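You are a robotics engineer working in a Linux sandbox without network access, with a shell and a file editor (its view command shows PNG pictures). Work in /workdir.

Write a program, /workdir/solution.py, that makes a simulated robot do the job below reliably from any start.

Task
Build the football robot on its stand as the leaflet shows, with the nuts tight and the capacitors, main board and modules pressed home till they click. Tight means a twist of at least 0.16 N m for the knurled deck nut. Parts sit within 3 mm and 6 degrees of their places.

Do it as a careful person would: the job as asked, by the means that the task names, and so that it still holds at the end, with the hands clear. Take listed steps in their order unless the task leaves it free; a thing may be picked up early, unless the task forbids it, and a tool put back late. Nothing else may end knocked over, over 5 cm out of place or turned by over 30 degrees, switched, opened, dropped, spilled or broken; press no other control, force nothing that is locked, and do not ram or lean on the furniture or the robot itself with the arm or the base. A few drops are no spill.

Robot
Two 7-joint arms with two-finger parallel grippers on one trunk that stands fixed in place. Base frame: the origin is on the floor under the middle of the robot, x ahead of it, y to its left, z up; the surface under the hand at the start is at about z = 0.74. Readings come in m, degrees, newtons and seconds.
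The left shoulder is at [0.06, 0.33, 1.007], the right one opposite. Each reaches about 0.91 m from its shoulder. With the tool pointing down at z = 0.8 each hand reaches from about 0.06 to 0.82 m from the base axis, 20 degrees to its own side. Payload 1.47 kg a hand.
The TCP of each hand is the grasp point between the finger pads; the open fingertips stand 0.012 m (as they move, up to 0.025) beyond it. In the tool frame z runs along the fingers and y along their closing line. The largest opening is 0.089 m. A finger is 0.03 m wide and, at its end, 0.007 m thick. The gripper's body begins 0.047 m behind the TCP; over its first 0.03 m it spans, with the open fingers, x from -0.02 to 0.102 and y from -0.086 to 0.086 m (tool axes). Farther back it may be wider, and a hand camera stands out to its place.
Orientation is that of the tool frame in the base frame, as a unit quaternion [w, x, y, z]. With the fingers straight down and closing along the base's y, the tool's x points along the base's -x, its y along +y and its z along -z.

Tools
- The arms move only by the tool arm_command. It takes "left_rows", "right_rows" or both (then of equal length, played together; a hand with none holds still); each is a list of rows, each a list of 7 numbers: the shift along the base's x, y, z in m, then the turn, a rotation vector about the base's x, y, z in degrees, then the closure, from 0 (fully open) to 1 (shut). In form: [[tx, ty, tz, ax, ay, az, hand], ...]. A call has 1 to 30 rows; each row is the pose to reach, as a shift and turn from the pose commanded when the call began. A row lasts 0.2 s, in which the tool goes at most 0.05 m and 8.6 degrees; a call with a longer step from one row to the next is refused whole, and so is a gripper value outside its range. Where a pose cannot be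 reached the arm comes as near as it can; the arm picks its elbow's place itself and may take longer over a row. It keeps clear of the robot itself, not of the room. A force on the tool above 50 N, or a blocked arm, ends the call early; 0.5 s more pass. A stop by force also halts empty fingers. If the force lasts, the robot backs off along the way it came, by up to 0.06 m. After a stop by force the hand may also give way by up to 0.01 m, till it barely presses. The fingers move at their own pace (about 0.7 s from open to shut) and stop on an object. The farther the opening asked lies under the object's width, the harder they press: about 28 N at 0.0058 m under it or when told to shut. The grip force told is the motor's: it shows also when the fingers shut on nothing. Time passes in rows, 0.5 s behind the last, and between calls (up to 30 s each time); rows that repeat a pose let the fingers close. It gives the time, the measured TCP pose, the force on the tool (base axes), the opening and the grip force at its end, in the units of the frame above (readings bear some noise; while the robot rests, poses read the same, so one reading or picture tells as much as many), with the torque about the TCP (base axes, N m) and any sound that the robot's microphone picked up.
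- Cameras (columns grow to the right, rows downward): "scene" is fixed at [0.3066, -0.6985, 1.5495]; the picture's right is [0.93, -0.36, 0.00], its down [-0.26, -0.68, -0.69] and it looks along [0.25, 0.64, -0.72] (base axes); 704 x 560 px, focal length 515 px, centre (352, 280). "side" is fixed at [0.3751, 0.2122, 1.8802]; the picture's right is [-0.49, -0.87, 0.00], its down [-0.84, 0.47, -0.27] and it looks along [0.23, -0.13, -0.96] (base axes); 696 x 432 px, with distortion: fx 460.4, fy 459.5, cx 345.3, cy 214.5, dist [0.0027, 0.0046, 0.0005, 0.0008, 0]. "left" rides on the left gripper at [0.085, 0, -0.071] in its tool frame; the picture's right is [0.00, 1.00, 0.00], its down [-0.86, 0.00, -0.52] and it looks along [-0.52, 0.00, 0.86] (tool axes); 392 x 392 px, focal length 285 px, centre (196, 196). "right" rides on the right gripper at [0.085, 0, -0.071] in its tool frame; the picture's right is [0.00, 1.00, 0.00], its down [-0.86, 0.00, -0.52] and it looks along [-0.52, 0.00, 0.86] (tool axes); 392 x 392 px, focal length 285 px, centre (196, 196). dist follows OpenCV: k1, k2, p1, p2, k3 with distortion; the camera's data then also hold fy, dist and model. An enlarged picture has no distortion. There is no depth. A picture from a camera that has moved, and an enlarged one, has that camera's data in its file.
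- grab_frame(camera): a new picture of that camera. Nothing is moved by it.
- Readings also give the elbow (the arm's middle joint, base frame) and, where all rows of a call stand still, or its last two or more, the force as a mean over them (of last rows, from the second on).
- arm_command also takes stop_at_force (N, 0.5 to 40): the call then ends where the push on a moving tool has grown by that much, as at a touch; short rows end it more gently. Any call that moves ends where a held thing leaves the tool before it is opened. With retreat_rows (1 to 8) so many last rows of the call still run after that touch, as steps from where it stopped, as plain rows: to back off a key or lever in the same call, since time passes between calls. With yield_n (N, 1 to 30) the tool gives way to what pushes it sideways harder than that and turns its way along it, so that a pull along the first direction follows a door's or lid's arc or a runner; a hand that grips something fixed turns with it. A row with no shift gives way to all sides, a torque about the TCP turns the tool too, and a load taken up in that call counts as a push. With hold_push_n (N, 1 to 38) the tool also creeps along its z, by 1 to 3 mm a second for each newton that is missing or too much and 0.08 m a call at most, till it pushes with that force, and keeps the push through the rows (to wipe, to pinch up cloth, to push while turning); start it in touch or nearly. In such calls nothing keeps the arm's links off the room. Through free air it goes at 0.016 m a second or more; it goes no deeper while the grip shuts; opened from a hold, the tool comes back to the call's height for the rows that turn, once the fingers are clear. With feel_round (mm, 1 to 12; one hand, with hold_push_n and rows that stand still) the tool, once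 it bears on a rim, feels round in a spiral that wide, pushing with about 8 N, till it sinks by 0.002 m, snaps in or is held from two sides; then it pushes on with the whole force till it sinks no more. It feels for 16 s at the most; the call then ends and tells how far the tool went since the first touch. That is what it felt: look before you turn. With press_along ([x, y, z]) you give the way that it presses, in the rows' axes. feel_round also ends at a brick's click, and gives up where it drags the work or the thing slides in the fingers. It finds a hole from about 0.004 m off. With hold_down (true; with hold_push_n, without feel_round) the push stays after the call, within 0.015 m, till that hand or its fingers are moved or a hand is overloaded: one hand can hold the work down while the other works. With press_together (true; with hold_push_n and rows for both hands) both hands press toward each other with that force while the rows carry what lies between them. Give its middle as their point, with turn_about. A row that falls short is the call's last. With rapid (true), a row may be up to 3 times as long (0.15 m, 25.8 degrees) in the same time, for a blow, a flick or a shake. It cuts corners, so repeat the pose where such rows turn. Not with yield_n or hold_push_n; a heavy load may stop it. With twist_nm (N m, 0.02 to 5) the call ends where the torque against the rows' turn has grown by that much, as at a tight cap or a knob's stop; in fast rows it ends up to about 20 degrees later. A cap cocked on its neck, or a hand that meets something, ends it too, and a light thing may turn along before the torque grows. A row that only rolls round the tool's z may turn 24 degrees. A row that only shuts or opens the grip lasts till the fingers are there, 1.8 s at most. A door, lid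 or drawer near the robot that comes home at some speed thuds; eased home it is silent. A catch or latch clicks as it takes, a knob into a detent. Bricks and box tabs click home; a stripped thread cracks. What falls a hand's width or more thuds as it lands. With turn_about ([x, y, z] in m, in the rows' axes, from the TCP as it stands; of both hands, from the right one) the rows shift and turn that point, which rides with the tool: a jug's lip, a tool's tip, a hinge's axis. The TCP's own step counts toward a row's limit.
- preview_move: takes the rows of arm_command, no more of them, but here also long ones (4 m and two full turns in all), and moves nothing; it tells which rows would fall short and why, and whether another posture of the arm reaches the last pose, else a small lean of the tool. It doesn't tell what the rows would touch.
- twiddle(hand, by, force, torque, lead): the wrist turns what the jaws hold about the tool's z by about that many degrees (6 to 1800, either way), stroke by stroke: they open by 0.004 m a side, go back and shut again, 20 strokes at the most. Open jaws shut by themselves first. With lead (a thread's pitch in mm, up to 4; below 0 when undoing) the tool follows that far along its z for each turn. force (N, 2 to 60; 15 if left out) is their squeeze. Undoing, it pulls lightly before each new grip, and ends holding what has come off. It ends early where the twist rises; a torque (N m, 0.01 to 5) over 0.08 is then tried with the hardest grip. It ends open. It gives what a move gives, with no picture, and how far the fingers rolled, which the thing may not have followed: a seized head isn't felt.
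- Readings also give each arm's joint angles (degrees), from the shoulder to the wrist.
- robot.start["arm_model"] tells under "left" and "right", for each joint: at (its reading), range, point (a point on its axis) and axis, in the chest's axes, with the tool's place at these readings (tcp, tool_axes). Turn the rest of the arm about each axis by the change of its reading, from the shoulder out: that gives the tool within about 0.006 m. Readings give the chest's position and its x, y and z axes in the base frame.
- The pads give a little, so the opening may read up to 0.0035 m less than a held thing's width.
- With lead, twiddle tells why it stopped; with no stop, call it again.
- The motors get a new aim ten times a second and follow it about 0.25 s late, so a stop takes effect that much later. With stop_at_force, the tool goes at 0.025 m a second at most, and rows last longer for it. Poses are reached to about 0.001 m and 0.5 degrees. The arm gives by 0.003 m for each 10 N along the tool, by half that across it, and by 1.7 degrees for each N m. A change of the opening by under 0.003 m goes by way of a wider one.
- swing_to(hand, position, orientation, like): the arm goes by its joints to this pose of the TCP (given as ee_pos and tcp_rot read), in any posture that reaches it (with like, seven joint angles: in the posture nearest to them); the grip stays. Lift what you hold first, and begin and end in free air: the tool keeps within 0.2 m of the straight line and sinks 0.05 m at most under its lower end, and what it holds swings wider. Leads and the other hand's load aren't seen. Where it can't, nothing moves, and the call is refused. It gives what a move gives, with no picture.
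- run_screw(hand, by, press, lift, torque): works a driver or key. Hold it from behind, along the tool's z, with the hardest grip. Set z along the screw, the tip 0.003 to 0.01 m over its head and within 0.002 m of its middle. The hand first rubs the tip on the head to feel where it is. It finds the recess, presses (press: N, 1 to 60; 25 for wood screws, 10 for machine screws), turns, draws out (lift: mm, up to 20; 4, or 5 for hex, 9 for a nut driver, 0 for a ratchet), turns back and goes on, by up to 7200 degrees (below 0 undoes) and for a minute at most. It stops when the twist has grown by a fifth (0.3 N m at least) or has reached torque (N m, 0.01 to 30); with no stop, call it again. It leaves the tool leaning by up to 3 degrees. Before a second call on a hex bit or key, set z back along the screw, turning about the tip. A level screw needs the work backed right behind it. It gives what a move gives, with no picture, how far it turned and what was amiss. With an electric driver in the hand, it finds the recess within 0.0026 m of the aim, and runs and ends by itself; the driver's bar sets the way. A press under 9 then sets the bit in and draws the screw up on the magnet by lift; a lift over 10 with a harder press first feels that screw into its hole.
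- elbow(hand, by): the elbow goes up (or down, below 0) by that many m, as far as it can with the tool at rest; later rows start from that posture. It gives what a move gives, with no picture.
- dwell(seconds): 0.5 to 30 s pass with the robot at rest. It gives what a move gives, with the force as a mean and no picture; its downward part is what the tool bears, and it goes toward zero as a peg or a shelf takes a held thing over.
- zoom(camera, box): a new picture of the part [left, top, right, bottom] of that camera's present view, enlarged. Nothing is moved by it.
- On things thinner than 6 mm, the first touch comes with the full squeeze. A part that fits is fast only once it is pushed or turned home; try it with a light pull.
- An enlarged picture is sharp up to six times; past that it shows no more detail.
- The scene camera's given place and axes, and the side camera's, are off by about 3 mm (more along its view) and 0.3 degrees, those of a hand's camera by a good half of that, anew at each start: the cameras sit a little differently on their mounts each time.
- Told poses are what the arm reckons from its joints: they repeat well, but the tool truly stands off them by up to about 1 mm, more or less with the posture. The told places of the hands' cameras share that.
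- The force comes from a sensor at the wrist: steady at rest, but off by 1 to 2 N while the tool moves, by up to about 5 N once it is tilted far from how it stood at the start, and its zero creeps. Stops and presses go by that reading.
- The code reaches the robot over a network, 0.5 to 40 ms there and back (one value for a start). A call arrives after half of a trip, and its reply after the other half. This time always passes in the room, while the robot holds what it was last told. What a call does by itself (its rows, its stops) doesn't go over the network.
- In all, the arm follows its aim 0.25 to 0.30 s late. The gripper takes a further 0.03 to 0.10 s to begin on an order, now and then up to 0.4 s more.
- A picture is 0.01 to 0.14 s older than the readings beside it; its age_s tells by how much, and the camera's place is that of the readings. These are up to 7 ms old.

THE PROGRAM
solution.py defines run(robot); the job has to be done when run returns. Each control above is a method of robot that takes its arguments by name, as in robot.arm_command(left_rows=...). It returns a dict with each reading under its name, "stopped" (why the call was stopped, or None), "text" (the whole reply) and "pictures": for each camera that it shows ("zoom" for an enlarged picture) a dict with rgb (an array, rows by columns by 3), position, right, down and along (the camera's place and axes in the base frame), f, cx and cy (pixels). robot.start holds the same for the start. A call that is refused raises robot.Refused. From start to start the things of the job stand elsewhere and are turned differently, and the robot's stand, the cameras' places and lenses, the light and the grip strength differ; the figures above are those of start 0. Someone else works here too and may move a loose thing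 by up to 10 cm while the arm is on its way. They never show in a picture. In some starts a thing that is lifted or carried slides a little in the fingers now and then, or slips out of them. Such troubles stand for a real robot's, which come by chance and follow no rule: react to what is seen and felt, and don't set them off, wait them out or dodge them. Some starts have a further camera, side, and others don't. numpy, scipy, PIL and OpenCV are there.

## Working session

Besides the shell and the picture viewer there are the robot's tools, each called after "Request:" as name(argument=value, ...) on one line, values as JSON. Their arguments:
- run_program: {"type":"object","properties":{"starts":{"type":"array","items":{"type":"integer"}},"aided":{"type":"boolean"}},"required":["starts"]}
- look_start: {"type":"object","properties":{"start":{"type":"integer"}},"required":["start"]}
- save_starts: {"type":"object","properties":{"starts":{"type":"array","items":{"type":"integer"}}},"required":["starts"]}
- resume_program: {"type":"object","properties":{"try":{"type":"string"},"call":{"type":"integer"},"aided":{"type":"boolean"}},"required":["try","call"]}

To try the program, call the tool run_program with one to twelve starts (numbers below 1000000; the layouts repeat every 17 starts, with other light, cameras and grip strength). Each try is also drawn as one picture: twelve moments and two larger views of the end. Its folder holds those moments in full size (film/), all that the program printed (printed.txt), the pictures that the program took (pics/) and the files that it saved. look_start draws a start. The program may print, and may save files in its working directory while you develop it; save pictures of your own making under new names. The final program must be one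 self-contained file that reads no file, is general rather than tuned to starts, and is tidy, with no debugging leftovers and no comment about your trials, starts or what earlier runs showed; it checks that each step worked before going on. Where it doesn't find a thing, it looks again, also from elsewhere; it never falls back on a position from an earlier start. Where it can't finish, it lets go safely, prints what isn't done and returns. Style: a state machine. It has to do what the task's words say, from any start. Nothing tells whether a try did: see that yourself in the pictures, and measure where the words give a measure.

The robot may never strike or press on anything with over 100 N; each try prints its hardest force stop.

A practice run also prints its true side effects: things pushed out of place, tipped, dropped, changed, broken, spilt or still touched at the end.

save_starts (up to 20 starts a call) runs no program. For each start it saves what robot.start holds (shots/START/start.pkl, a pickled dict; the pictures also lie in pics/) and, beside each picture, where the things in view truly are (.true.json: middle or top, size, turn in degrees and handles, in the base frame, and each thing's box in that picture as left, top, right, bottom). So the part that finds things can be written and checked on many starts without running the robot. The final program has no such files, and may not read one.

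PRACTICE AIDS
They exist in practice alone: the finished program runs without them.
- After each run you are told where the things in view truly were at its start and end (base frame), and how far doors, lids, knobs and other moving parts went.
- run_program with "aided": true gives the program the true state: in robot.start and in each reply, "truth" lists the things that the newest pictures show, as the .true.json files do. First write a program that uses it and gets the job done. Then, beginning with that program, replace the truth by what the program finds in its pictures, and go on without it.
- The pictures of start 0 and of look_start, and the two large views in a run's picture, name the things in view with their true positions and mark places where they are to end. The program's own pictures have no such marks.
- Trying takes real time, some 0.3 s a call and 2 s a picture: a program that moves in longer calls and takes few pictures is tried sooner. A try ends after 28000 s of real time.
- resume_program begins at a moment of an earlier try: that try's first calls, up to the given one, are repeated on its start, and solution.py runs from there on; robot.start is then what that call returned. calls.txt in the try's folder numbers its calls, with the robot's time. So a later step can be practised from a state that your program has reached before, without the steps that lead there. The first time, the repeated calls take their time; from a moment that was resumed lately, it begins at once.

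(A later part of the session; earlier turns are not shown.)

```bash
cd /workdir; cat src/40_hands.py src/50_planning.py
```

```text
# ---------------------------------------------------------------- the arms

DOWN = turn(Y, 180)
ARM_SPAN, WRIST_LENGTH, WRIST_OFFSET = 630.0, 246.8, 76.0
WINDING = 150.0


class Trouble(Exception):
    """A step did not work out."""


class OutOfReach(Trouble):
    """An arm did not get to where it was sent."""


def tool_pose(at, yaw, pitch=0.0):
    """At yaw 0 the camera is on the robot's side; pitch swings the fingers toward the camera's side."""
    return pose(at) @ turn(Z, yaw) @ turn(Y, pitch) @ DOWN


def lean_of(T):
    return rotvec(swing(-Z, T[:3, 2]))


class Hand:
    """One arm with its gripper and camera."""

    def __init__(self, robot, name):
        self.robot, self.name, self.side = robot, name, 1 if name == "left" else -1
        model = robot.start["arm_model"][name]
        self.shoulder = 1000 * (np.array(robot.start["chest position"])
                                + np.array(model["point"][0]) @ np.array(robot.start["chest axes"]))
        self.rest = tool_pose((350, 500 * self.side, 1080), 160 * self.side)
        self.camera, self.closure, self.heard = HAND_CAMERA, 0.0, []
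        self.read(robot.start)
        self.aim = self.pose

    def read(self, reply):
        def value(key):
            return np.array(reply[f"{self.name}_{key}"], float)

        w, *xyz = value("tcp_rot")
        self.pose = pose(1000 * value("ee_pos"), Rotation.from_quat([*xyz, w]).as_matrix())
        self.opening, self.joints = 1000 * float(value("opening")), value("joint angles")
        self.force = value("mean force" if f"{self.name}_mean force" in reply else "wrist_force")
        self.elbow, self.torque = 1000 * value("elbow"), value("wrist_torque")
        self.stopped, self.text = reply["stopped"], reply["text"]
        self.heard += [line for line in self.text.splitlines() if line.startswith("heard")]

    @property
    def clicked(self):
        return any("snap" in sound or "click" in sound for sound in self.heard)

    # -- what the arm can reach

    def winding(self, T):
        """About the angle of the last joint at this pose."""
        yaw = heading((inv(turn(lean_of(T))) @ T @ DOWN)[:3, 0])
        return (yaw - heading(T[:3, 3] - self.shoulder) - 172 * self.side + 180) % 360 - 180

    def stretch(self, T):
        """From 0 for an easy place and lean to above 1 for one that is out of reach."""
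        flange = T[:3, 3] - WRIST_LENGTH * T[:3, 2] - self.shoulder
        along = flange @ T[:3, 2]
        span = np.hypot(along, np.linalg.norm(flange - along * T[:3, 2]) - WRIST_OFFSET)
        inward = -angle(T[:3, 2], -Z) * np.cos(np.radians(heading(T[:3, 2]) - heading(flange)))
        return max((span - 430) / (ARM_SPAN - 430), (270 - span) / 100, inward / 45, 0)

    def strain(self, T):
        """The stretch, or likewise how near the wrist is to the end of its turn."""
        return max(self.stretch(T), (abs(self.winding(T)) - 90) / (WINDING - 90))

    def leaned(self, T, degrees, pivot):
        """The pose turned about a point so that the fingers point farther away from the shoulder."""
        return pose(pivot) @ turn(unit(np.cross(pivot - self.shoulder, Z)), degrees) @ pose(-pivot) @ T

    def eased(self, T):
        """The pose with just so much lean that it is in easy reach."""
        return min((self.leaned(T, degrees, T[:3, 3]) for degrees in range(0, 46, 2)), key=lambda S: max(self.stretch(S), 0.9))

    def route(self, goals, length=42.0, degrees=7.5):
        """Poses from here through the goals in steps of that size, the wrist turning the way that is free."""
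        poses, here = [], self.pose
        wound = self.winding(here)
        wound += 360 * round((self.side * self.joints[6] - wound) / 360)
        for goal in goals:
            wound_goal = self.winding(goal)
            if apart(goal, here)[1] < 20 and abs(wound_goal - wound) > 270:
                wound_goal += 360 * np.sign(wound - wound_goal)
            ends = np.array([[*T[:3, 3], *lean_of(T), w] for T, w in ((here, wound), (goal, wound_goal))])
            knots = np.linspace(ends[0], ends[1], 41)
            yaws = np.unwrap([k[6] + heading(k[:3] - self.shoulder) + 172 * self.side for k in knots], period=360)
            knots[:, 6] = yaws
            steps = np.diff(knots, axis=0)
            cost = np.maximum(np.linalg.norm(steps[:, :3], axis=1) / length,
                              (np.linalg.norm(steps[:, 3:6], axis=1) + np.abs(steps[:, 6])) / degrees)
            cost = np.r_[0, np.cumsum(cost + 1e-9)]
            count = int(cost[-1] + 0.999)
            for at in np.r_[(np.arange(count) + 0.5) / count if count > 1 else [], 1] * cost[-1]:
                k = np.array([np.interp(at, cost, column) for column in knots.T])
                poses.append(pose(k[:3]) @ turn(k[3:6]) @ turn(Z, k[6]) @ DOWN)
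            poses[-1], here, wound = goal, goal, wound_goal
        return poses

    def rows(self, poses):
        steps = [offset(T, self.aim) for T in poses]
        return {f"{self.name}_rows": [[*map(float, s[:3] / 1000), *map(float, s[3:]), self.closure] for s in steps]}

    # -- moving

    def play(self, poses, **options):
        """Run through poses, as far as the arm reaches; true if nothing stopped the hand."""
        distance, degrees = apart(self.aim, self.pose)
        if not 2 < distance < 20 or degrees > 4:
            self.aim = self.pose
        for batch in (poses[k:k + 30] for k in range(0, len(poses), 30)):
            self.read(self.robot.arm_command(**self.rows(batch), **options))
            yielded = self.stopped or "hold_push_n" in options or "commanded pose" in self.text or "short by" in self.text
            self.aim = self.pose if yielded else batch[-1]
            distance, degrees = apart(self.aim, batch[-1])
            if self.stopped or distance > 7 or degrees > 1:
                break
        return not self.stopped

    def go(self, *goals, pace=1.0):
        """Move through free air."""
        if not self.play(self.route(goals, 42 * pace, 7.5 * pace) + [goals[-1]]):
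            raise Trouble(self.stopped)
        self.check_at(goals[-1])

    def check_at(self, goal):
        distance, degrees = apart(self.pose, goal)
        if distance > 12 or degrees > 4:
            raise OutOfReach(f"the {self.name} hand fell short by {distance:.0f} mm and {degrees:.0f} degrees")

    def feel_to(self, *goals, force, stride=5.0):
        """Move slowly till the push grows by that force; true if the hand arrived without."""
        arrived = self.play(self.route(goals, stride, 3), stop_at_force=force)
        if arrived:
            self.check_at(goals[-1])
        return arrived

    def settle(self, goal):
        for _ in range(3):
            distance, degrees = apart(self.pose, goal)
            if distance < 0.35 and degrees < 0.55:
                break
            self.aim = self.pose
            self.play(self.route([goal], 10, 4) + [goal])

    def open_to(self, opening):
        self.closure = float(np.clip(1 - opening / FULL_OPENING, 0, 1))
        self.play([self.pose])

    def raise_elbow(self):
        """Bring the elbow back up where it has wandered to one side."""
        line = apply(self.pose, -WRIST_LENGTH * Z) - self.shoulder
        if angle(np.cross(line, self.elbow - self.shoulder), np.cross(line, Z)) > 30:
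            with contextlib.suppress(self.robot.Refused):
                self.read(self.robot.elbow(hand=self.name, by=0.2))
                self.aim = self.pose

    @property
    def tangle(self):
        """How far the joints of the shoulder are turned from their middles."""
        return np.abs(self.joints[[0, 2]]).max()

    def swing_to_rest(self):
        """Go by the joints to the resting place, into a posture that leaves them all room to turn."""
        x, y, z, w = Rotation.from_matrix(self.rest[:3, :3]).as_quat()
        self.read(self.robot.swing_to(hand=self.name, position=list(self.rest[:3, 3] / 1000), orientation=[w, x, y, z],
                                      like=[-20, -30, -10, 125, 0, 88, -45]))
        self.aim = self.pose

    def twiddle(self, degrees, torque):
        """Screw on or off what lies between the fingers; returns how far they turned."""
        reply = self.robot.twiddle(hand=self.name, by=degrees, lead=float(np.sign(degrees)), torque=torque)
        self.read(reply)
        self.aim, self.closure = self.pose, 1 - self.opening / FULL_OPENING
        return reply["fingers rolled"]

    # -- seeing

    def picture(self, box=None):
        if box is None:
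            data = self.robot.grab_frame(camera=self.name)["pictures"][self.name]
        else:
            data = self.robot.zoom(camera=self.name, box=[int(round(edge)) for edge in box])["pictures"]["zoom"]
        told = Rotation.from_matrix(np.array([data["right"], data["down"], data["along"]]).T).as_matrix()
        tool = pose(self.pose[:3, 3], told @ HAND_CAMERA[:3, :3].T)
        blockers = [(fingers(round(self.opening)), tool), (PALM_FRONT, tool)]
        return Picture(data["rgb"], data["f"], (data["cx"], data["cy"]), tool @ self.camera, blockers)

    def tool_in(self, picture):
        return picture.pose @ inv(self.camera)

    def calibrate(self):
        """Find from the look of the fingers how the camera sits on the hand; true if they showed well."""
        picture = self.picture()
        tool, picture.blockers = self.tool_in(picture), ()
        fits = [refine(pads(self.opening), pose(along * picture.pose[:3, 2]) @ tool, [picture], (2, 2, 2, 0.01, 0.01, 0.01))
                for along in (-4, -2, 0, 2, 4)]
        seen, borne = max(fits, key=lambda fit: fit[1])
        self.camera = inv(seen) @ picture.pose if borne > 0.42 else self.camera
        return borne > 0.42

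    def close_up(self, points, margin=12.0):
        """An enlarged picture of these points."""
        local = apply(inv(self.pose @ HAND_CAMERA), points)
        pixels = CAMERA_SIZE / 2 + CAMERA_FOCUS * local[:, :2] / np.maximum(local[:, 2:], 20)
        lo, hi = np.clip([pixels.min(0), pixels.max(0)], 0, CAMERA_SIZE)
        half = np.clip((hi - lo).max() / 2 + margin * CAMERA_FOCUS / np.median(local[:, 2]), 40, CAMERA_SIZE / 2)
        middle = np.clip((lo + hi) / 2, half, CAMERA_SIZE - half).round()
        return self.picture([*(middle - int(half)), *(middle + int(half))])


def viewing(point, yaw, pitch, distance, above_axis=10.0):
    """The tool pose from which the camera sees a point that far off, so many degrees away from the fingers."""
    camera = tool_pose((0, 0, 0), yaw, pitch) @ HAND_CAMERA
    sight = camera[:3, :3] @ turn(X, above_axis)[:3, 2]
    return tool_pose(point - distance * sight - camera[:3, 3], yaw, pitch)
# ---------------------------------------------------------------- the leaflet's steps and the grips for them

@dataclasses.dataclass(frozen=True, eq=False)
class Step:
    name: str
    host: str               # the part that it is fitted to
    seat: np.ndarray        # in the host's frame
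    entry: float            # how high over its seat the part begins to engage
    rise: float             # how high over its seat it is free of all the rest
    ways: int = 1           # in how many turned ways it fits
    finish: str = "rest"    # or "click", or "screw"

    def __str__(self):
        return {"rest": "fit the {}", "click": "press the {} home", "screw": "screw the {} tight"}[self.finish].format(self.name)


STEPS = [Step("solenoid", "chassis", shift(0, -17), 7, 85), Step("dribbler", "chassis", shift(0, -60), 8, 85, 2),
         *[Step("drive", "chassis", T, 8, 85) for T in WHEELS],
         *[Step("capacitor", "chassis", shift(x, 2), 8, 85, 24, "click") for x in (34, -34)],
         *[Step("sleeve", "chassis", shift(*post), POST_HEIGHT, 85, 24) for post in POSTS],
         Step("deck", "chassis", shift(z=DECK_LEVEL), 15, 30),
         *[Step("nut", "deck", shift(*post, DECK_THICK), 12.5, 28, 24, "screw") for post in POSTS],
         Step("board", "deck", shift(0, -28, DECK_THICK), 10.5, 28, 1, "click"),
         Step("gyro", "board", shift(33, 0, 13.9), 5.6, 30, 2, "click"),
         Step("radio", "board", shift(-33, 0, 13.9), 5.6, 30, 2, "click"),
         Step("battery", "deck", shift(0, 68.5, -DECK_LEVEL), DECK_TOP, 85)]


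@dataclasses.dataclass(frozen=True, eq=False)
class Grip:
    tool: np.ndarray        # the tool's pose in the part's frame
    width: float
    flaw: float = 0.0       # how much worse it is than a deep and square one
    final: bool = False     # whether the part can be fitted from it


ALONG_X, ALONG_Y, ALL_ROUND = (90, 270), (0, 180), range(0, 360, 15)
SQUARE, SLIGHT, STEEP, ANY_PITCH = (0,), (-12, 0, 12), range(-60, 61, 12), range(-180, 180, 12)


def grips(centre, width, bite, yaws, pitches=ANY_PITCH, final=False, aside=0):
    """Grips round a point of a part; the fingertips reach beyond that point by the bite."""
    return [Grip(tool_pose(centre, yaw, pitch) @ shift(x, 0, bite - tip_depth(width)), width,
                 final * abs(pitch) / 25 + max(2 - bite, 0) / 12 + aside / 25, final)
            for yaw in yaws for pitch in pitches for x in {aside, -aside}]


def module_grips(wide, deep):
    return [grip for width, yaws in ((wide, ALONG_X), (deep, ALONG_Y)) for grip in
            grips((0, 0, 10), width, 5, yaws, SQUARE, True) + grips((0, 0, 10), width, 2, yaws) + grips((0, 0, 10), width, -3, yaws)]


GRIPS = {
    "solenoid": grips((0, 0, 15), 26, 5, ALONG_X, SQUARE, True) + grips((0, 0, 15), 26, 5, ALONG_X, STEEP)
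    + grips((0, -10, 14), 70, 1, ALONG_Y),
    "dribbler": grips((0, 0, 48), 16, 9, ALONG_Y, SLIGHT, True) + grips((0, 0, 48), 16, 9, ALONG_Y, STEEP)
    + grips((0, 0, 42), 76, 5, ALONG_X) + grips((0, 0, 34), 76, -6, ALONG_X),
    "drive": grips((10.3, 0, 38), 36.4, 10, ALONG_X, SLIGHT, True) + grips((10.3, 0, 38), 36.4, 10, ALONG_X)
    + grips((10.3, 0, 32), 36.4, 2, ALONG_X) + grips((24.1, 0, 21.2), 56.6, 7, ALONG_Y),
    "capacitor": grips((0, 0, 45), 22, 4, ALL_ROUND, SQUARE, True) + grips((0, 0, 34), 22, 5, ALL_ROUND, STEEP)
    + grips((0, 0, 30), 22, 5, ALONG_Y) + grips((0, 0, 36), 22, 6, ALONG_Y, aside=8),
    "sleeve": grips((0, 0, 50), 12.9, 8, ALL_ROUND, SLIGHT, True) + grips((0, 0, 46), 12.9, 4, ALL_ROUND, STEEP)
    + grips((0, 0, 29), 12.9, 4, ALONG_Y) + grips((0, 0, 46), 12.9, 3, ALONG_Y, aside=11),
    "deck": grips((0, -27.85, 8), 13.9, 4.3, ALONG_Y, SQUARE, True) + grips((0, -27.85, 9.5), 13.9, 1.5, ALONG_Y, (-15, 15)),
    "nut": grips((0, 0, 9), 22.6, 5, ALL_ROUND, SQUARE, True) + grips((0, 0, 9), 22.6, 2, ALL_ROUND, range(-24, 25, 12))
    + [grip for aside in (0, 6, 11) for grip in grips((0, 0, 9.2), 22.6, 1.5, ALONG_Y, aside=aside)],
    "board": grips((0, 0, 23), 22.1, 5, ALONG_X + ALONG_Y, SQUARE, True)
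    + grips((0, 0, 25), 22.1, 2, ALONG_Y, range(-24, 25, 12)) + grips((0, 0, 13), 56, 1, ALONG_Y),
    "gyro": module_grips(22.8, 22.8),
    "radio": module_grips(19.8, 25.8),
    "battery": grips((0, 0, 84), 18.4, 10, ALONG_Y, SLIGHT, True) + grips((0, 0, 86), 34.8, 8, ALONG_X, range(-36, 37, 12), True)
    + grips((0, 0, 62), 18.4, 6, ALONG_Y) + grips((0, 0, 62), 34.8, 3, ALONG_X) + grips((0, 0, 62), 34.8, -5, ALONG_X),
}
STANDING = {"drive": turn(Y, -13)}
HOVER, LIFT = 70.0, 45.0
ROUNDABOUT = 9.0    # the cost of having to put a part down once more


def lowest(shape, T):
    return apply(T, shape.corners)[:, 2].min()


def hand_gap(tool, opening, others):
    """About how near the fingers and the palm come to other things or to the table."""
    return min(min(gap(shape, tool, others), lowest(shape, tool) - TABLE + 0.7) for shape in (fingers(round(opening)), PALM))


def handy(tool):
    """Whether the tool points down steeply enough, with both fingers about equally high."""
    return angle(tool[:3, 2], -Z) < 66 and abs(tool[2, 1]) < 0.42


def cheapest(ways):
    return sorted((way for way in ways if way[0] < np.inf), key=lambda way: way[0])


@dataclasses.dataclass
class Plan:
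    hand: Hand
    grip: Grip
    opening: float          # of the fingers on their way to the part
    goal: np.ndarray        # the part's pose when it is let go
    final: bool


class Planner:
    """Finds a grip that takes a part to its seat, or else to a place where it can be gripped anew."""

    def __init__(self, scene, hands, thing, step, shunned):
        self.scene, self.hands, self.thing, self.step, self.shunned = scene, hands, thing, step, shunned
        self.shape, self.grips, self.others = thing.kind.shape, GRIPS[step.name], scene.bodies(thing)
        self.standing, self.rooms = STANDING.get(step.name, np.eye(4)), {}

    def room(self, tool, width, part, play):
        """The best opening for coming to a part or leaving it, and the room that the hand then has."""
        key = (tool.round(1) + 0).tobytes(), width, play
        if key not in self.rooms:
            best = width, min(hand_gap(tool, width, self.others), gap(PALM, tool, [(self.shape, part)]))
            options = []
            for opening in (min(width + extra, FULL_OPENING) for extra in play if best[1] > 0.8):
                room = min(hand_gap(tool @ shift(z=-back), opening, self.others) for back in (0, 20, 45, 80))
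                options.append((min(room, best[1] + 2, 0.5 * (opening - width) + 3 * (len(play) == 1)), opening))
                if room > 0.5 * (opening - width):
                    break
            self.rooms[key] = max(options)[::-1] if options else best
        return self.rooms[key]

    def effort(self, hand, part, grip, rise=LIFT):
        """How hard it is to reach a grip, and to lift the part from there; inf if that cannot be done."""
        tool = part @ grip.tool
        strain = max(hand.strain(tool), hand.stretch(shift(z=rise) @ tool), hand.stretch(tool @ shift(z=-HOVER)))
        failures = sum(max(1 - apart(tool, T)[1] / 50, 0) for other, T in self.shunned
                       if other is hand and apart(tool, T)[0] < 30)
        across = max(-hand.side * tool[1, 3] - 120, 0) / 200
        return strain ** 3 + (angle(tool[:3, 2], -Z) / 50) ** 2 + across + 0.6 * failures if strain < 1 else np.inf

    def cramp(self, part, grip, play=(16, 10, 6)):
        room = self.room(part @ grip.tool, grip.width, part, play)[1]
        return 1.5 * max(1 - room / 5, 0) ** 2 if room > 0.8 else np.inf

    def picks(self, part, grips, count=10):
        """Cost, hand and grip of the best ways to take up a part; grips tells a further cost for each."""
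        ways, found = [], []
        for grip, cost in grips.items():
            tool = part @ grip.tool
            if handy(tool) and lowest(fingers(round(grip.width)), tool) > TABLE:
                cost += grip.flaw + abs(tool[2, 1])
                ways += [(cost + self.effort(hand, part, grip), hand, grip) for hand in self.hands]
        for cost, hand, grip in cheapest(ways):
            if len(found) < count or cost < found[count - 1][0]:
                found = cheapest(found + [(cost + self.cramp(part, grip), hand, grip)])
        return found[:count]

    def fittings(self):
        """For each hand and final grip, the cost of the best way to hold the part at its seat, and that seat."""
        seat, table, efforts = self.scene.all(self.step.host)[0].pose @ self.step.seat, {}, {}
        for hand, grip in itertools.product(self.hands, (grip for grip in self.grips if grip.final)):
            ways = []
            for part in (seat @ turn(Z, 360 * k / self.step.ways) for k in range(self.step.ways)):
                key = hand, ((part @ grip.tool).round(1) + 0).tobytes()
                if key not in efforts:
                    cost = self.effort(hand, part, grip, self.step.rise)
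                    efforts[key] = cost + self.cramp(part, grip, (5,)) if cost < np.inf else cost
                ways.append((efforts[key], part))
            for way in cheapest(ways)[:1]:
                table[hand, grip] = way
        return table

    def to_seat(self, part):
        """Cost, hand and grip of the ways that take a part straight to its seat."""
        return cheapest((cost + self.fittings[hand, grip][0], hand, grip)
                        for cost, hand, grip in self.picks(part, {grip: 0 for _, grip in self.fittings}, 40)
                        if (hand, grip) in self.fittings)

    def seating_cost(self, part):
        return min((cost for cost, _, _ in self.to_seat(part)), default=ROUNDABOUT)

    def standing_cost(self, part):
        """The cost of taking a part up so that it can be stood on the table."""
        return min((cost for cost, _, _ in self.picks(part, self.standing_grips, 1)), default=np.inf)

    def standing_grips(self):
        return {grip: 0 for grip in self.grips if self.lowered(self.standing, grip)[1] < 5}

    def free_places(self):
        """Some places on either side of the stand with room round them, near the part if possible."""
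        stand, here = self.scene.all("chassis")[0].pose[:3, 3], self.thing.middle
        grid = np.array([[x, y, TABLE + 8] for x in np.arange(self.scene.table[0] + 40 + self.shape.radius, 720, 25)
                         for y in np.arange(-500, 501, 25)])
        room = np.min([cKDTree(apply(T, shape.cloud)[:, :2]).query(grid[:, :2])[0] for shape, T in self.others], 0) - self.shape.radius
        cost = (np.maximum(70 - room, 0) / 35) ** 2 + np.abs(grid[:, 0] - 500) / 300 \
            + np.abs(grid[:, 1] - stand[1]) / 700 + np.linalg.norm(grid - here, axis=1) / 500
        places = []
        for k in np.argsort(cost):
            same_side = [place for _, place in places if (place[1] > stand[1]) == (grid[k, 1] > stand[1])]
            if room[k] > 12 and len(same_side) < 4 and all(np.linalg.norm(grid[k] - place) > 110 for place in same_side):
                places.append((cost[k], grid[k]))
        return places

    def lowered(self, attitude, grip):
        """The part in this attitude as near the table as it and the hand can come, and how far it then has to fall."""
        part = shift(z=TABLE - lowest(self.shape, attitude)) @ attitude
        tool = part @ grip.tool
        if not handy(tool) or abs(tool[2, 1]) > 0.3:
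            return part, np.inf
        fall = max(TABLE + 1 - min(lowest(shape, tool) for shape in (fingers(round(grip.width)), PALM)), 0)
        return shift(z=fall) @ part, fall

    @staticmethod
    def righted(grip):
        """The most nearly upright attitude that a part can be given in this grip."""
        return max((tool_pose((0, 0, 0), 0, pitch) @ inv(grip.tool) for pitch in STEEP), key=lambda T: T[2, 2])

    def by_way_of(self, picks, attitude, onward):
        """Ways to put the part down from one of the picks, in the attitude for its grip; onward tells the cost from there."""
        ways, checked, after = [], [], {}
        for pick, hand, grip in picks:
            low, fall = self.lowered(attitude(grip), grip)
            for (cost, place), yaw in itertools.product(self.free_places, range(0, 360, 20)):
                goal = shift(*place[:2]) @ turn(Z, yaw) @ shift(*-apply(low, self.shape.middle)[:2]) @ low
                ways.append((cost + pick + self.effort(hand, goal, grip), hand, grip, goal, shift(z=-fall) @ goal))
        for cost, hand, grip, goal, rest in cheapest(ways):
            if (len(checked) >= 6 and cost > checked[0][0]) or sum(cost < ROUNDABOUT for cost in after.values()) > 25:
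                break
            cost, key = cost + self.cramp(goal, grip, (10,)), rest.round(1).tobytes()
            if cost < np.inf:
                if key not in after:
                    after[key] = onward(rest) if onward else 0
                checked = cheapest(checked + [(cost + 0.5 * after[key], hand, grip, goal)])
        return checked

    def plan(self):
        """The best plan for the part as it lies: to its seat, stood up, moved as it is, or at least turned more upright."""
        part = self.thing.pose

        def plan(hand, grip, goal, final):
            return Plan(hand, grip, self.room(part @ grip.tool, grip.width, part, (16, 10, 6))[0], goal, final)

        for _, hand, grip in self.to_seat(part):
            return plan(hand, grip, self.fittings[hand, grip][1], True)
        for attitude, onward, most in ((lambda grip: self.standing, self.seating_cost, 5),
                                       (lambda grip: pose(rot=part[:3, :3]), self.standing_cost, 2), (self.righted, None, 30)):
            falls = {grip: self.lowered(attitude(grip), grip)[1] for grip in self.grips if handy(part @ grip.tool)}
            grips = {grip: fall / (most + 2) + angle(attitude(grip)[:3, 2], Z) / 15 for grip, fall in falls.items() if fall < most}
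            for _, hand, grip, goal in self.by_way_of(self.picks(part, grips), attitude, onward):
                return plan(hand, grip, goal, False)
        return None

    def put_down(self, hand, grip):
        """A plan for freeing the hand of the part that it holds in this grip, if there is any."""
        for attitude, onward in ((lambda grip: self.standing, self.seating_cost), (self.righted, None)):
            if self.lowered(attitude(grip), grip)[1] < 30:
                for _, _, _, goal in self.by_way_of([(0, hand, grip)], attitude, onward):
                    return Plan(hand, grip, grip.width, goal, False)
        return None
```

```bash
cd /workdir; cat src/20_models.py src/35_finding.py
```

```text
# ---------------------------------------------------------------- the things of the job
# Each part is modelled as it sits in the finished robot: x to the right, y to the back, z up from its foot.

TABLE = 740.0
CHASSIS_TOP = 28.0
DECK_LEVEL, DECK_THICK, DECK_TOP = 58.0, 2.5, 60.5
POSTS, POST_HEIGHT = ((0, 25), (76, 10), (-76, 10)), 73.0
WHEELS = [turn(Z, a - 90) @ shift(58.15) for a in (136, -136, 59, -59)]


def ring(x, y):
    outer, inner = arc(14.9, 15, 375, 13), arc(11.9, 15, 375, 13)
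    return [Solid([inner[k], outer[k], outer[k + 1], inner[k + 1]], 0, 8.2, "black", shift(x, y)) for k in range(12)]


def chassis_solids():
    plate = [(44.7, -70), (79.5, -11), (72.9, 31.2), (28.2, 74.5)]
    solids = [Solid(plate + [(-x, y) for x, y in plate[::-1]], -3, 0, "metal")]
    solids += [Solid(np.r_[arc(87.5, a, b, 6), arc(74, b, a, 2)], -3, 0, "metal")
               for a, b in ((-9.5, 24.5), (68, 112), (155.5, 189.5))]
    solids += ring(34, 2) + ring(-34, 2)
    solids += fence(27.6, (-42.9, 8.9), 2.5, 6.8, "orange") + fence(37.2, (57.9, 79.1), 2.2, 16, "orange")
    solids += [rod(Z, (x, y, 0), 5.9, (0, POST_HEIGHT), "metal", 0.5) for x, y in POSTS]
    pins = [(32, -60, 0), (-32, -60, 0)] + [apply(T, (0, y, 0)) for T in WHEELS for y in (12, -12)]
    return solids + [rod(Z, pin, 4, (0, 7.2), "metal", 0.8) for pin in pins]


def drive_solids():
    solids = [box((-12, 14.7), 38, (0, 8), "metal"), box((12.1, 14.7), 38, (8, 56.1), "metal", 0.5),
              box((9.3, 12.1), 36.6, (17, 55), "green", 0.4), rod(X, (0, 0, 36), 35.6, (-7.9, 9.3), "black", 0.8),
              spot(-X, (-7.9, 0, 36), 12.6, "metal"), spot(X, (28.5, 0, 21.2), 5.5, "metal"),
              rod(X, (0, 0, 21.2), 37.5, (15.7, 19.7), "black"),
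              rod(X, (0, 0, 21.2), 53.6, (19.7, 28.5), "metal", 0.5)]
    solids += [spot(way * Z, (0, y, 4 + 4 * way), 4.9, "black") for y in (12, -12) for way in (1, -1)]
    roller = rod(Y, (24.1, 0, 23), 10.6, 2.8, "black", 1)
    return solids + [roller.moved(shift(z=21.2) @ turn(X, k * 360 / 21)) for k in range(21)]


def module_solids(wide, deep, paint):
    return [box(wide + 0.2, deep + 0.2, (0, 7), paint), box(wide, deep, (7, 16), paint, 0.6), patch(16, 6, 16, "white")]


def deck_solids():
    return [Solid(arc(87.5, -53.1, 233.1, 48), 0, DECK_THICK, "plate"), box(39.8, (-34.8, -20.9), (DECK_THICK, 13), "black"),
            patch(37.8, (57.6, 79.4), DECK_THICK, "table")] + [spot(Z, (x, y, DECK_THICK), 7.4, "table") for x, y in POSTS]


def battery_solids():
    def slab(xs, foot, proud, paint):
        side = [(9.25 + proud, foot), (9.25 + proud, 85.5), (5.2 + proud, 95.2 + proud)]
        return Solid(side + [(-y, z) for y, z in side[::-1]], *xs, paint, pose(rot=np.array([Y, Z, X]).T))

    return [slab((-16, 16), 0, 0, "black"), slab((8.4, 16.1), 82, 0.1, "teal"), box(34.4, 13.4, (26, 84.5), "metal"),
            box((-12, 8), (-9.35, -9.25), (5, 51.7), "white"), box(15.2, 8.4, (94, 101.3), "yellow", 0.5)] \
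        + [solid for x in (3.5, -3.5) for solid in (rod(Z, (x, 0, 0), 6.8, (101.3, 109.3), "yellow"),
                                                    spot(Z, (x, 0, 109.3), 3.7, "black"))]


CHASSIS = Shape(chassis_solids(), 2.5)
CHASSIS_ON_STAND = Shape(CHASSIS.solids + [box(210, 210, (-CHASSIS_TOP, 8 - CHASSIS_TOP), "wood", 1)], 2.5)
DRIVE = Shape(drive_solids())
DECK = Shape(deck_solids(), 3)
SOLENOID = Shape([box(26, 50, (0, 2), "metal", 0.4), box(26, (-25, -22.4), (0, 28), "metal", 1),
                  box(26, (22.4, 25), (0, 28), "metal", 1), rod(Y, (0, 0, 15.2), 25, 44.8, "orange"),
                  rod(Y, (0, 0, 15.2), 8, (-41.8, -25), "metal"), box(34, (-45, -41.8), (8, 20.2), "metal", 1)])
DRIBBLER = Shape([box(75.9, 16, (42.2, 54), "blue", 1.4), box((26, 38), 16, (0, 42.2), "blue", 0.3),
                  box((-38, -26), 16, (0, 42.2), "blue", 0.3), rod(X, (0, 0, 30.8), 12.8, 52, "orange"),
                  spot(Z, (32, 0, 54.3), 4.4, "metal"), spot(Z, (-32, 0, 54.3), 4.4, "metal")])
CAPACITOR = Shape([rod(Z, (0, 0, 0), 22, (0, 50), "black", 1.4), spot(Z, (0, 0, 50), 17.1, "metal"),
                   rod(Z, (0, 0, 0), 22.2, (29.7, 35.8), "yellow")], 1.5)
SLEEVE = Shape([rod(Z, (0, 0, 0), 12.9, (0, 58), "red", 0.5), spot(Z, (0, 0, 58), 6.8, "black"),
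                spot(-Z, (0, 0, 0), 6.8, "black")], 1.5)
NUT = Shape([rod(Z, (0, 0, 0), 22.5, (4.3, 14), "yellow"), rod(Z, (0, 0, 0), 12, (0, 4.3), "yellow"),
             spot(Z, (0, 0, 14), 6.4, "black"), spot(-Z, (0, 0, 0), 6.4, "black")], 1.5)
BOARD = Shape([box(99.9, 56, (11.8, 13.9), "green"), box(22.1, 22.1, (13.9, 30.2), "metal"),
               box((-39, -27), 17.9, (13.9, 19.5), "blue", 0.3), box((25.5, 40.5), 14.9, (13.9, 19.5), "red", 0.3),
               patch((19.9, 46.1), 32.2, 13.9, "white"), patch((-46.1, -19.9), 32.2, 13.9, "white"),
               box(72.9, (-23.5, -18.1), (13.9, 17.3), "black")]
              + [rod(Z, (x, y, 0), 5, (0, 11.8), "yellow") for x in (45, -45) for y in (23, -23)], 2.5)
GYRO = Shape(module_solids(22.8, 22.8, "red"), 1.5)
RADIO = Shape(module_solids(19.8, 25.8, "blue"), 1.5)
BATTERY = Shape(battery_solids(), 2)
RAIL = Shape([box(325, 50, (0, 11.5), "wood", 0.5)], 5)
RACK = Shape([box(250, 56, (0, 9), "wood", 0.5)] + placed(shift(82, 0, 9), fence(38, 23, 3, 16, "wood")), 5)
LEAFLET = Shape(placed(turn(X, 55.5), [box(420, (10, 312), (-3, 0), "paper"), patch((-200, 48), (287, 307), 0, "print")]
                       + [spot(Z, (82 * column, y, 0), 62, "print") for column in range(-2, 3) for y in (133, 225)]
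                       + [spot(Z, (x, 50, 0), size, "print") for x, size in ((-160, 45), (-40, 68), (119, 68))]), 8)


# ---------------------------------------------------------------- the hand

FULL_OPENING = 89.0
CAMERA_SIZE, CAMERA_FOCUS = 392, 285.0
HAND_CAMERA = pose((85, 0, -71), turn(Y, -31.13)[:3, :3] @ turn(Z, 90)[:3, :3])


def tip_depth(opening):
    """How far the fingertips stand beyond the TCP."""
    return np.sqrt(57 ** 2 - (opening / 2 - 8.5) ** 2) - 32.2


@functools.lru_cache(None)
def fingers(opening):
    """Both fingers with their links, in the tool frame."""
    y, z = opening / 2, tip_depth(opening)
    link = [(y + 3, z - 37), (y - 2, z - 72), (y + 25, z - 100), (y + 50 - y / 5, z - 64 - y / 3), (y + 17, z - 40)]
    one = [box(30, (y, y + 7), (z - 38, z), "finger"), box(17, (y + 7, y + 13), (z - 40, z - 8), "finger"),
           Solid(link, -14, 14, "finger", pose(rot=np.array([Y, Z, X]).T))]
    return Shape(one + placed(turn(Z, 180), one), 4)


def pads(opening):
    """The ends of both fingers, as the hand's camera sees them."""
    y, z = opening / 2, tip_depth(opening) - 1.2
    one = [box(30, (y, y + 7.5), (z - 34, z), "black", 0.8)]
    return Shape(one + placed(turn(Z, 180), one), 1)


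PALM = Shape([box(54, 102, (-110, -46), "finger"), box(76, 102, (-170, -110), "finger"),
              rod(Z, (0, 0, 0), 100, (-300, -170), "finger"), box((-57, -27), 34, (-124, -77), "finger")]
             + placed(HAND_CAMERA, [box(28, 26, (-27, 0), "finger"), box(14, (0, 80), (-21, -7), "finger")]), 6)
PALM_FRONT = Shape(PALM.solids[:1])
# ---------------------------------------------------------------- finding the things on the table

@dataclasses.dataclass(frozen=True, eq=False)
class Kind:
    """What a kind of thing looks like and how it may lie."""
    name: str
    shape: Shape
    count: int = 1
    sides: int = 1          # how many of SIDES_UP it may rest on
    wobble: float = 0.0     # degrees that it may lean beyond that
    twins: tuple = ()       # moves about its middle that leave it looking much the same
    jolts: int = 0          # how often its fit is tried anew from poses round about
    yaws: tuple = (0, 360)
    loose: bool = True
    level: float = TABLE    # the height of a fixed thing's origin


HALF_TURN = (turn(Z, 180),)
FACING_US = (-115, -65)
KINDS = {kind.name: kind for kind in (
    Kind("chassis", CHASSIS_ON_STAND, yaws=FACING_US, loose=False, level=TABLE + CHASSIS_TOP),
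    Kind("leaflet", LEAFLET, twins=(shift(82), shift(-82)), jolts=5, yaws=FACING_US, loose=False),
    Kind("rail", RAIL, jolts=2, loose=False),
    Kind("rack", RACK, twins=HALF_TURN, jolts=2, loose=False),
    Kind("board", BOARD, sides=3, twins=HALF_TURN),
    Kind("dribbler", DRIBBLER, sides=6),
    Kind("solenoid", SOLENOID, sides=4, twins=HALF_TURN),
    Kind("deck", DECK),
    Kind("sleeve", SLEEVE, 3, sides=2),
    Kind("gyro", GYRO, sides=6),
    Kind("radio", RADIO, sides=6, twins=(turn(Z, 90),)),
    Kind("battery", BATTERY, sides=6, twins=HALF_TURN),
    Kind("drive", DRIVE, 4, sides=6, wobble=15),
    Kind("capacitor", CAPACITOR, 2, sides=3),
    Kind("nut", NUT, 3, sides=3))}
SURE, LIKELY, DOUBTFUL = 1.36, 1.2, 0.95


@dataclasses.dataclass(eq=False)
class Thing:
    kind: Kind
    pose: np.ndarray
    borne: float = 0.0      # the share of its edges that pictures bore out
    merit: float = 0.0      # that, and how well its colours matched
    seated: object = None   # the step of the leaflet that it has been fitted for

    @property
    def body(self):
        return self.kind.shape, self.pose

    @property
    def middle(self):
        return apply(self.pose, self.kind.shape.middle)


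def gap(shape, T, others, sparse=1):
    """About the least distance between a placed shape and the others; below zero where they overlap."""
    least = 50.0
    for other, S in others:
        between = inv(T) @ S
        if np.linalg.norm(apply(between, other.middle) - shape.middle) < shape.radius + other.radius + least:
            points = apply(between, other.cloud[::sparse])
            points = points[((points > shape.corners.min(0) - least) & (points < shape.corners.max(0) + least)).all(1)]
            least = min(least, shape.distance(points).min(initial=least))
    return least


def around(point, reach):
    return point[0] - reach, point[0] + reach, point[1] - reach, point[1] + reach


def within(point, area, margin=15):
    return area[0] - margin < point[0] < area[1] + margin and area[2] - margin < point[1] < area[3] + margin


def overlap(area, other):
    return [pick(a, b) for pick, a, b in zip((max, min, max, min), area, other)]


class Scene:
    """What is known of the things on the table."""

    def __init__(self):
        self.things, self.rng = [], np.random.default_rng(0)

    def all(self, name):
        return [thing for thing in self.things if thing.kind.name == name]

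    def bodies(self, but=None):
        return [thing.body for thing in self.things if thing is not but]

    def missing(self, kind):
        return kind.count - len(self.all(kind.name))

    @property
    def table(self):
        """The table's top as x0, x1, y0, y1; the stand is screwed to its middle."""
        x, y = self.all("chassis")[0].pose[:2, 3]
        return x - 240, x + 400, y - 645, y + 645

    def level(self, but=None):
        """A height over all that stands on the table, the leaflet aside."""
        tops = [apply(thing.pose, thing.kind.shape.corners)[:, 2].max() for thing in self.things
                if thing is not but and thing.kind.name != "leaflet"]
        return max(tops + [TABLE + 110])

    def ground(self, point):
        """The height of what is known to lie under a point."""
        firm = [thing.body for thing in self.things if thing.seated or not thing.kind.loose]
        far, _, _ = first_hit(firm, point + 15 * Z, -Z[None])
        return max(point[2] + 15 - far[0], TABLE)

    def fit(self, kind, poses, evidence, width):
        """The best fit to the edges in the pictures, from poses that may be off by about that width."""
        lean, rise = (1 + kind.wobble / 2, width / (2 if kind.wobble else 5)) if kind.loose else (0.1, 0.3)
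        sigma, middle = (width, width, rise, lean, lean, 5), pose(kind.shape.middle)

        def best(starts):
            fits = [Thing(kind, *refine(kind.shape, T, evidence.pictures, sigma, self.bodies())) for T in starts]
            return max((self.rated(thing, evidence) for thing in fits), key=lambda thing: thing.merit)

        thing = best(poses)
        jolts = self.rng.normal(size=(kind.jolts, 4, 6)) * (kind.shape.radius / 9, 8, 0, 0, 0, 3)
        for moves in filter(None, [kind.twins] + [[nudge(np.eye(4), jolt) for jolt in batch] for batch in jolts]):
            thing = max(thing, best([thing.pose @ middle @ move @ inv(middle) for move in moves]), key=lambda thing: thing.merit)
        thing.pose = thing.pose if kind.loose else levelled(thing.pose, kind.level)
        return thing

    @staticmethod
    def rated(thing, evidence):
        usual = thing.pose[2, 2] > 0.9 or thing.kind.wobble > 0
        thing.merit = thing.borne + evidence.likeness(*thing.body) + 0.1 * usual
        return thing

    def candidates(self, kind, evidence, area, spare=0, heights=None):
        """The best fit of a kind of thing at each of the likeliest places within an area."""
        shape, count, found = kind.shape, self.missing(kind) + spare, []
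        width = np.clip(shape.radius / 4, 6, 50)
        if heights is None:
            heights = TABLE + max(shape.middle[2], 10) * np.array([0.6, 1, 1.4]) if kind.loose else kind.level + shape.middle[2:]

        def search(place, rounds):
            ground = self.ground(place)
            return evidence.search(kind, place, width, TABLE if kind.wobble and ground < TABLE + 15 else ground, self.rng, rounds)

        places = evidence.peaks(shape, area, heights, 10 + 2 * count)
        rough = [max((likeness for _, likeness in search(place, 1)), default=0) for place in places]
        searches = [search(places[k], 6) for k in np.argsort(rough)[::-1][:count + 2] if rough[k]]
        for guesses in sorted(filter(None, searches), key=lambda guesses: -guesses[0][1]):
            best = guesses[0][1]
            if best < 0.55 or sum(thing.merit > best + 0.5 for thing in found) >= count:
                break
            poses = [T for T, likeness in guesses if likeness > 0.8 * best][:6 if kind.wobble else 2]
            poses += [T for T, _ in guesses[len(poses):] if T[2, 2] > 0.9 and kind.sides > 1][:1]
            fit = self.fit(kind, poses, evidence, min(width / 3, 8))
            if within(fit.middle, area):
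                found = [thing for thing in found if not self.same(thing, fit) or thing.merit > fit.merit]
                found += [fit] * (not any(self.same(thing, fit) for thing in found))
        return found

    @staticmethod
    def same(one, other):
        return np.linalg.norm(one.middle - other.middle) < 0.6 * min(one.kind.shape.radius, other.kind.shape.radius)

    def accept(self, pool, least, evidence):
        """Take on the candidates of at least that merit which are still wanted and lie in no other thing."""
        for thing in sorted(pool, key=lambda thing: -thing.merit):
            if thing.merit >= least and self.missing(thing.kind) and not any(self.same(thing, t) for t in self.things):
                if self.rated(thing, evidence).merit >= least and gap(*thing.body, self.bodies(), 3) > -6:
                    self.things.append(thing)
                    evidence.account_for([thing.body])

    def find_fixtures(self, pictures):
        """Look for the fixed things that are missing or were not seen well."""
        self.things = [thing for thing in self.things if thing.kind.loose or thing.merit > SURE or thing.kind.name == "chassis"]
        evidence = Evidence(pictures, self.bodies())

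        def find(names, area):
            pool = []
            for least in (SURE, LIKELY, DOUBTFUL):
                kinds = [KINDS[name] for name in names if not self.all(name)]
                pool += [thing for kind in kinds for thing in self.candidates(kind, evidence, area, len(names) - 1)]
                self.accept(pool, least, evidence)

        find(["chassis"], (400, 800, -300, 300))
        if self.all("chassis"):
            near, far, _, _ = self.table
            evidence.keep_to((near, 3000, -1000, 1000))
            find(["leaflet"], (near + 400, far + 80, -300, 300))
            evidence.keep_to(self.table)
            find(["rack", "rail"], self.table)

    def tumbled(self, kind, evidence, area, poses):
        """Candidates for a thing that may have come to lie any way up, also on the robot that is being built."""
        on_stand = within(self.all("chassis")[0].middle, area, 110)
        heights = np.arange(TABLE + 8, TABLE + kind.shape.radius + 105 * on_stand, np.clip(kind.shape.radius / 2, 8, 16))
        level = self.candidates(kind, evidence, area, 1, heights)
        any_way = dataclasses.replace(kind, sides=6, wobble=22)
        leaning = self.candidates(any_way, evidence, area, 1, heights) + [self.fit(any_way, [T], evidence, 2.5) for T in poses]
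        leaning = [self.rated(Thing(kind, thing.pose, thing.borne), evidence) for thing in leaning]
        return level + [thing for thing in leaning
                        if not any(self.same(thing, other) and other.merit > thing.merit - 0.06 for other in level)]

    def take_in(self, pictures, area=None, fallen=None):
        """Check the loose things that these pictures show, and look within an area for the missing or the fallen kind."""
        area = overlap(area or self.table, self.table)
        shown = [thing for thing in self.things if thing.kind.loose and not thing.seated
                 and sum(p.shows_whole(*thing.body) for p in pictures) >= min(2, len(pictures))]
        self.things = [thing for thing in self.things if thing not in shown]
        evidence = Evidence(pictures, self.bodies(), wary=not fallen)
        evidence.keep_to(self.table)
        pool = [self.fit(thing.kind, [thing.pose], evidence, 2.5) for thing in shown]
        self.accept([thing for thing in pool if not thing.kind.wobble and thing.kind is not fallen], SURE, evidence)
        if fallen and self.missing(fallen):
            pool += self.tumbled(fallen, evidence, area, [thing.pose for thing in shown if thing.kind is fallen])
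        searched = {}
        for least in (SURE, LIKELY, DOUBTFUL):
            for kind in () if fallen else KINDS.values():
                if kind.loose and self.missing(kind) and searched.get(kind) != len(self.things):
                    searched[kind] = len(self.things)
                    pool += self.candidates(kind, evidence, area)
                    self.accept(pool, SURE, evidence)
            self.accept(pool, least, evidence)
```

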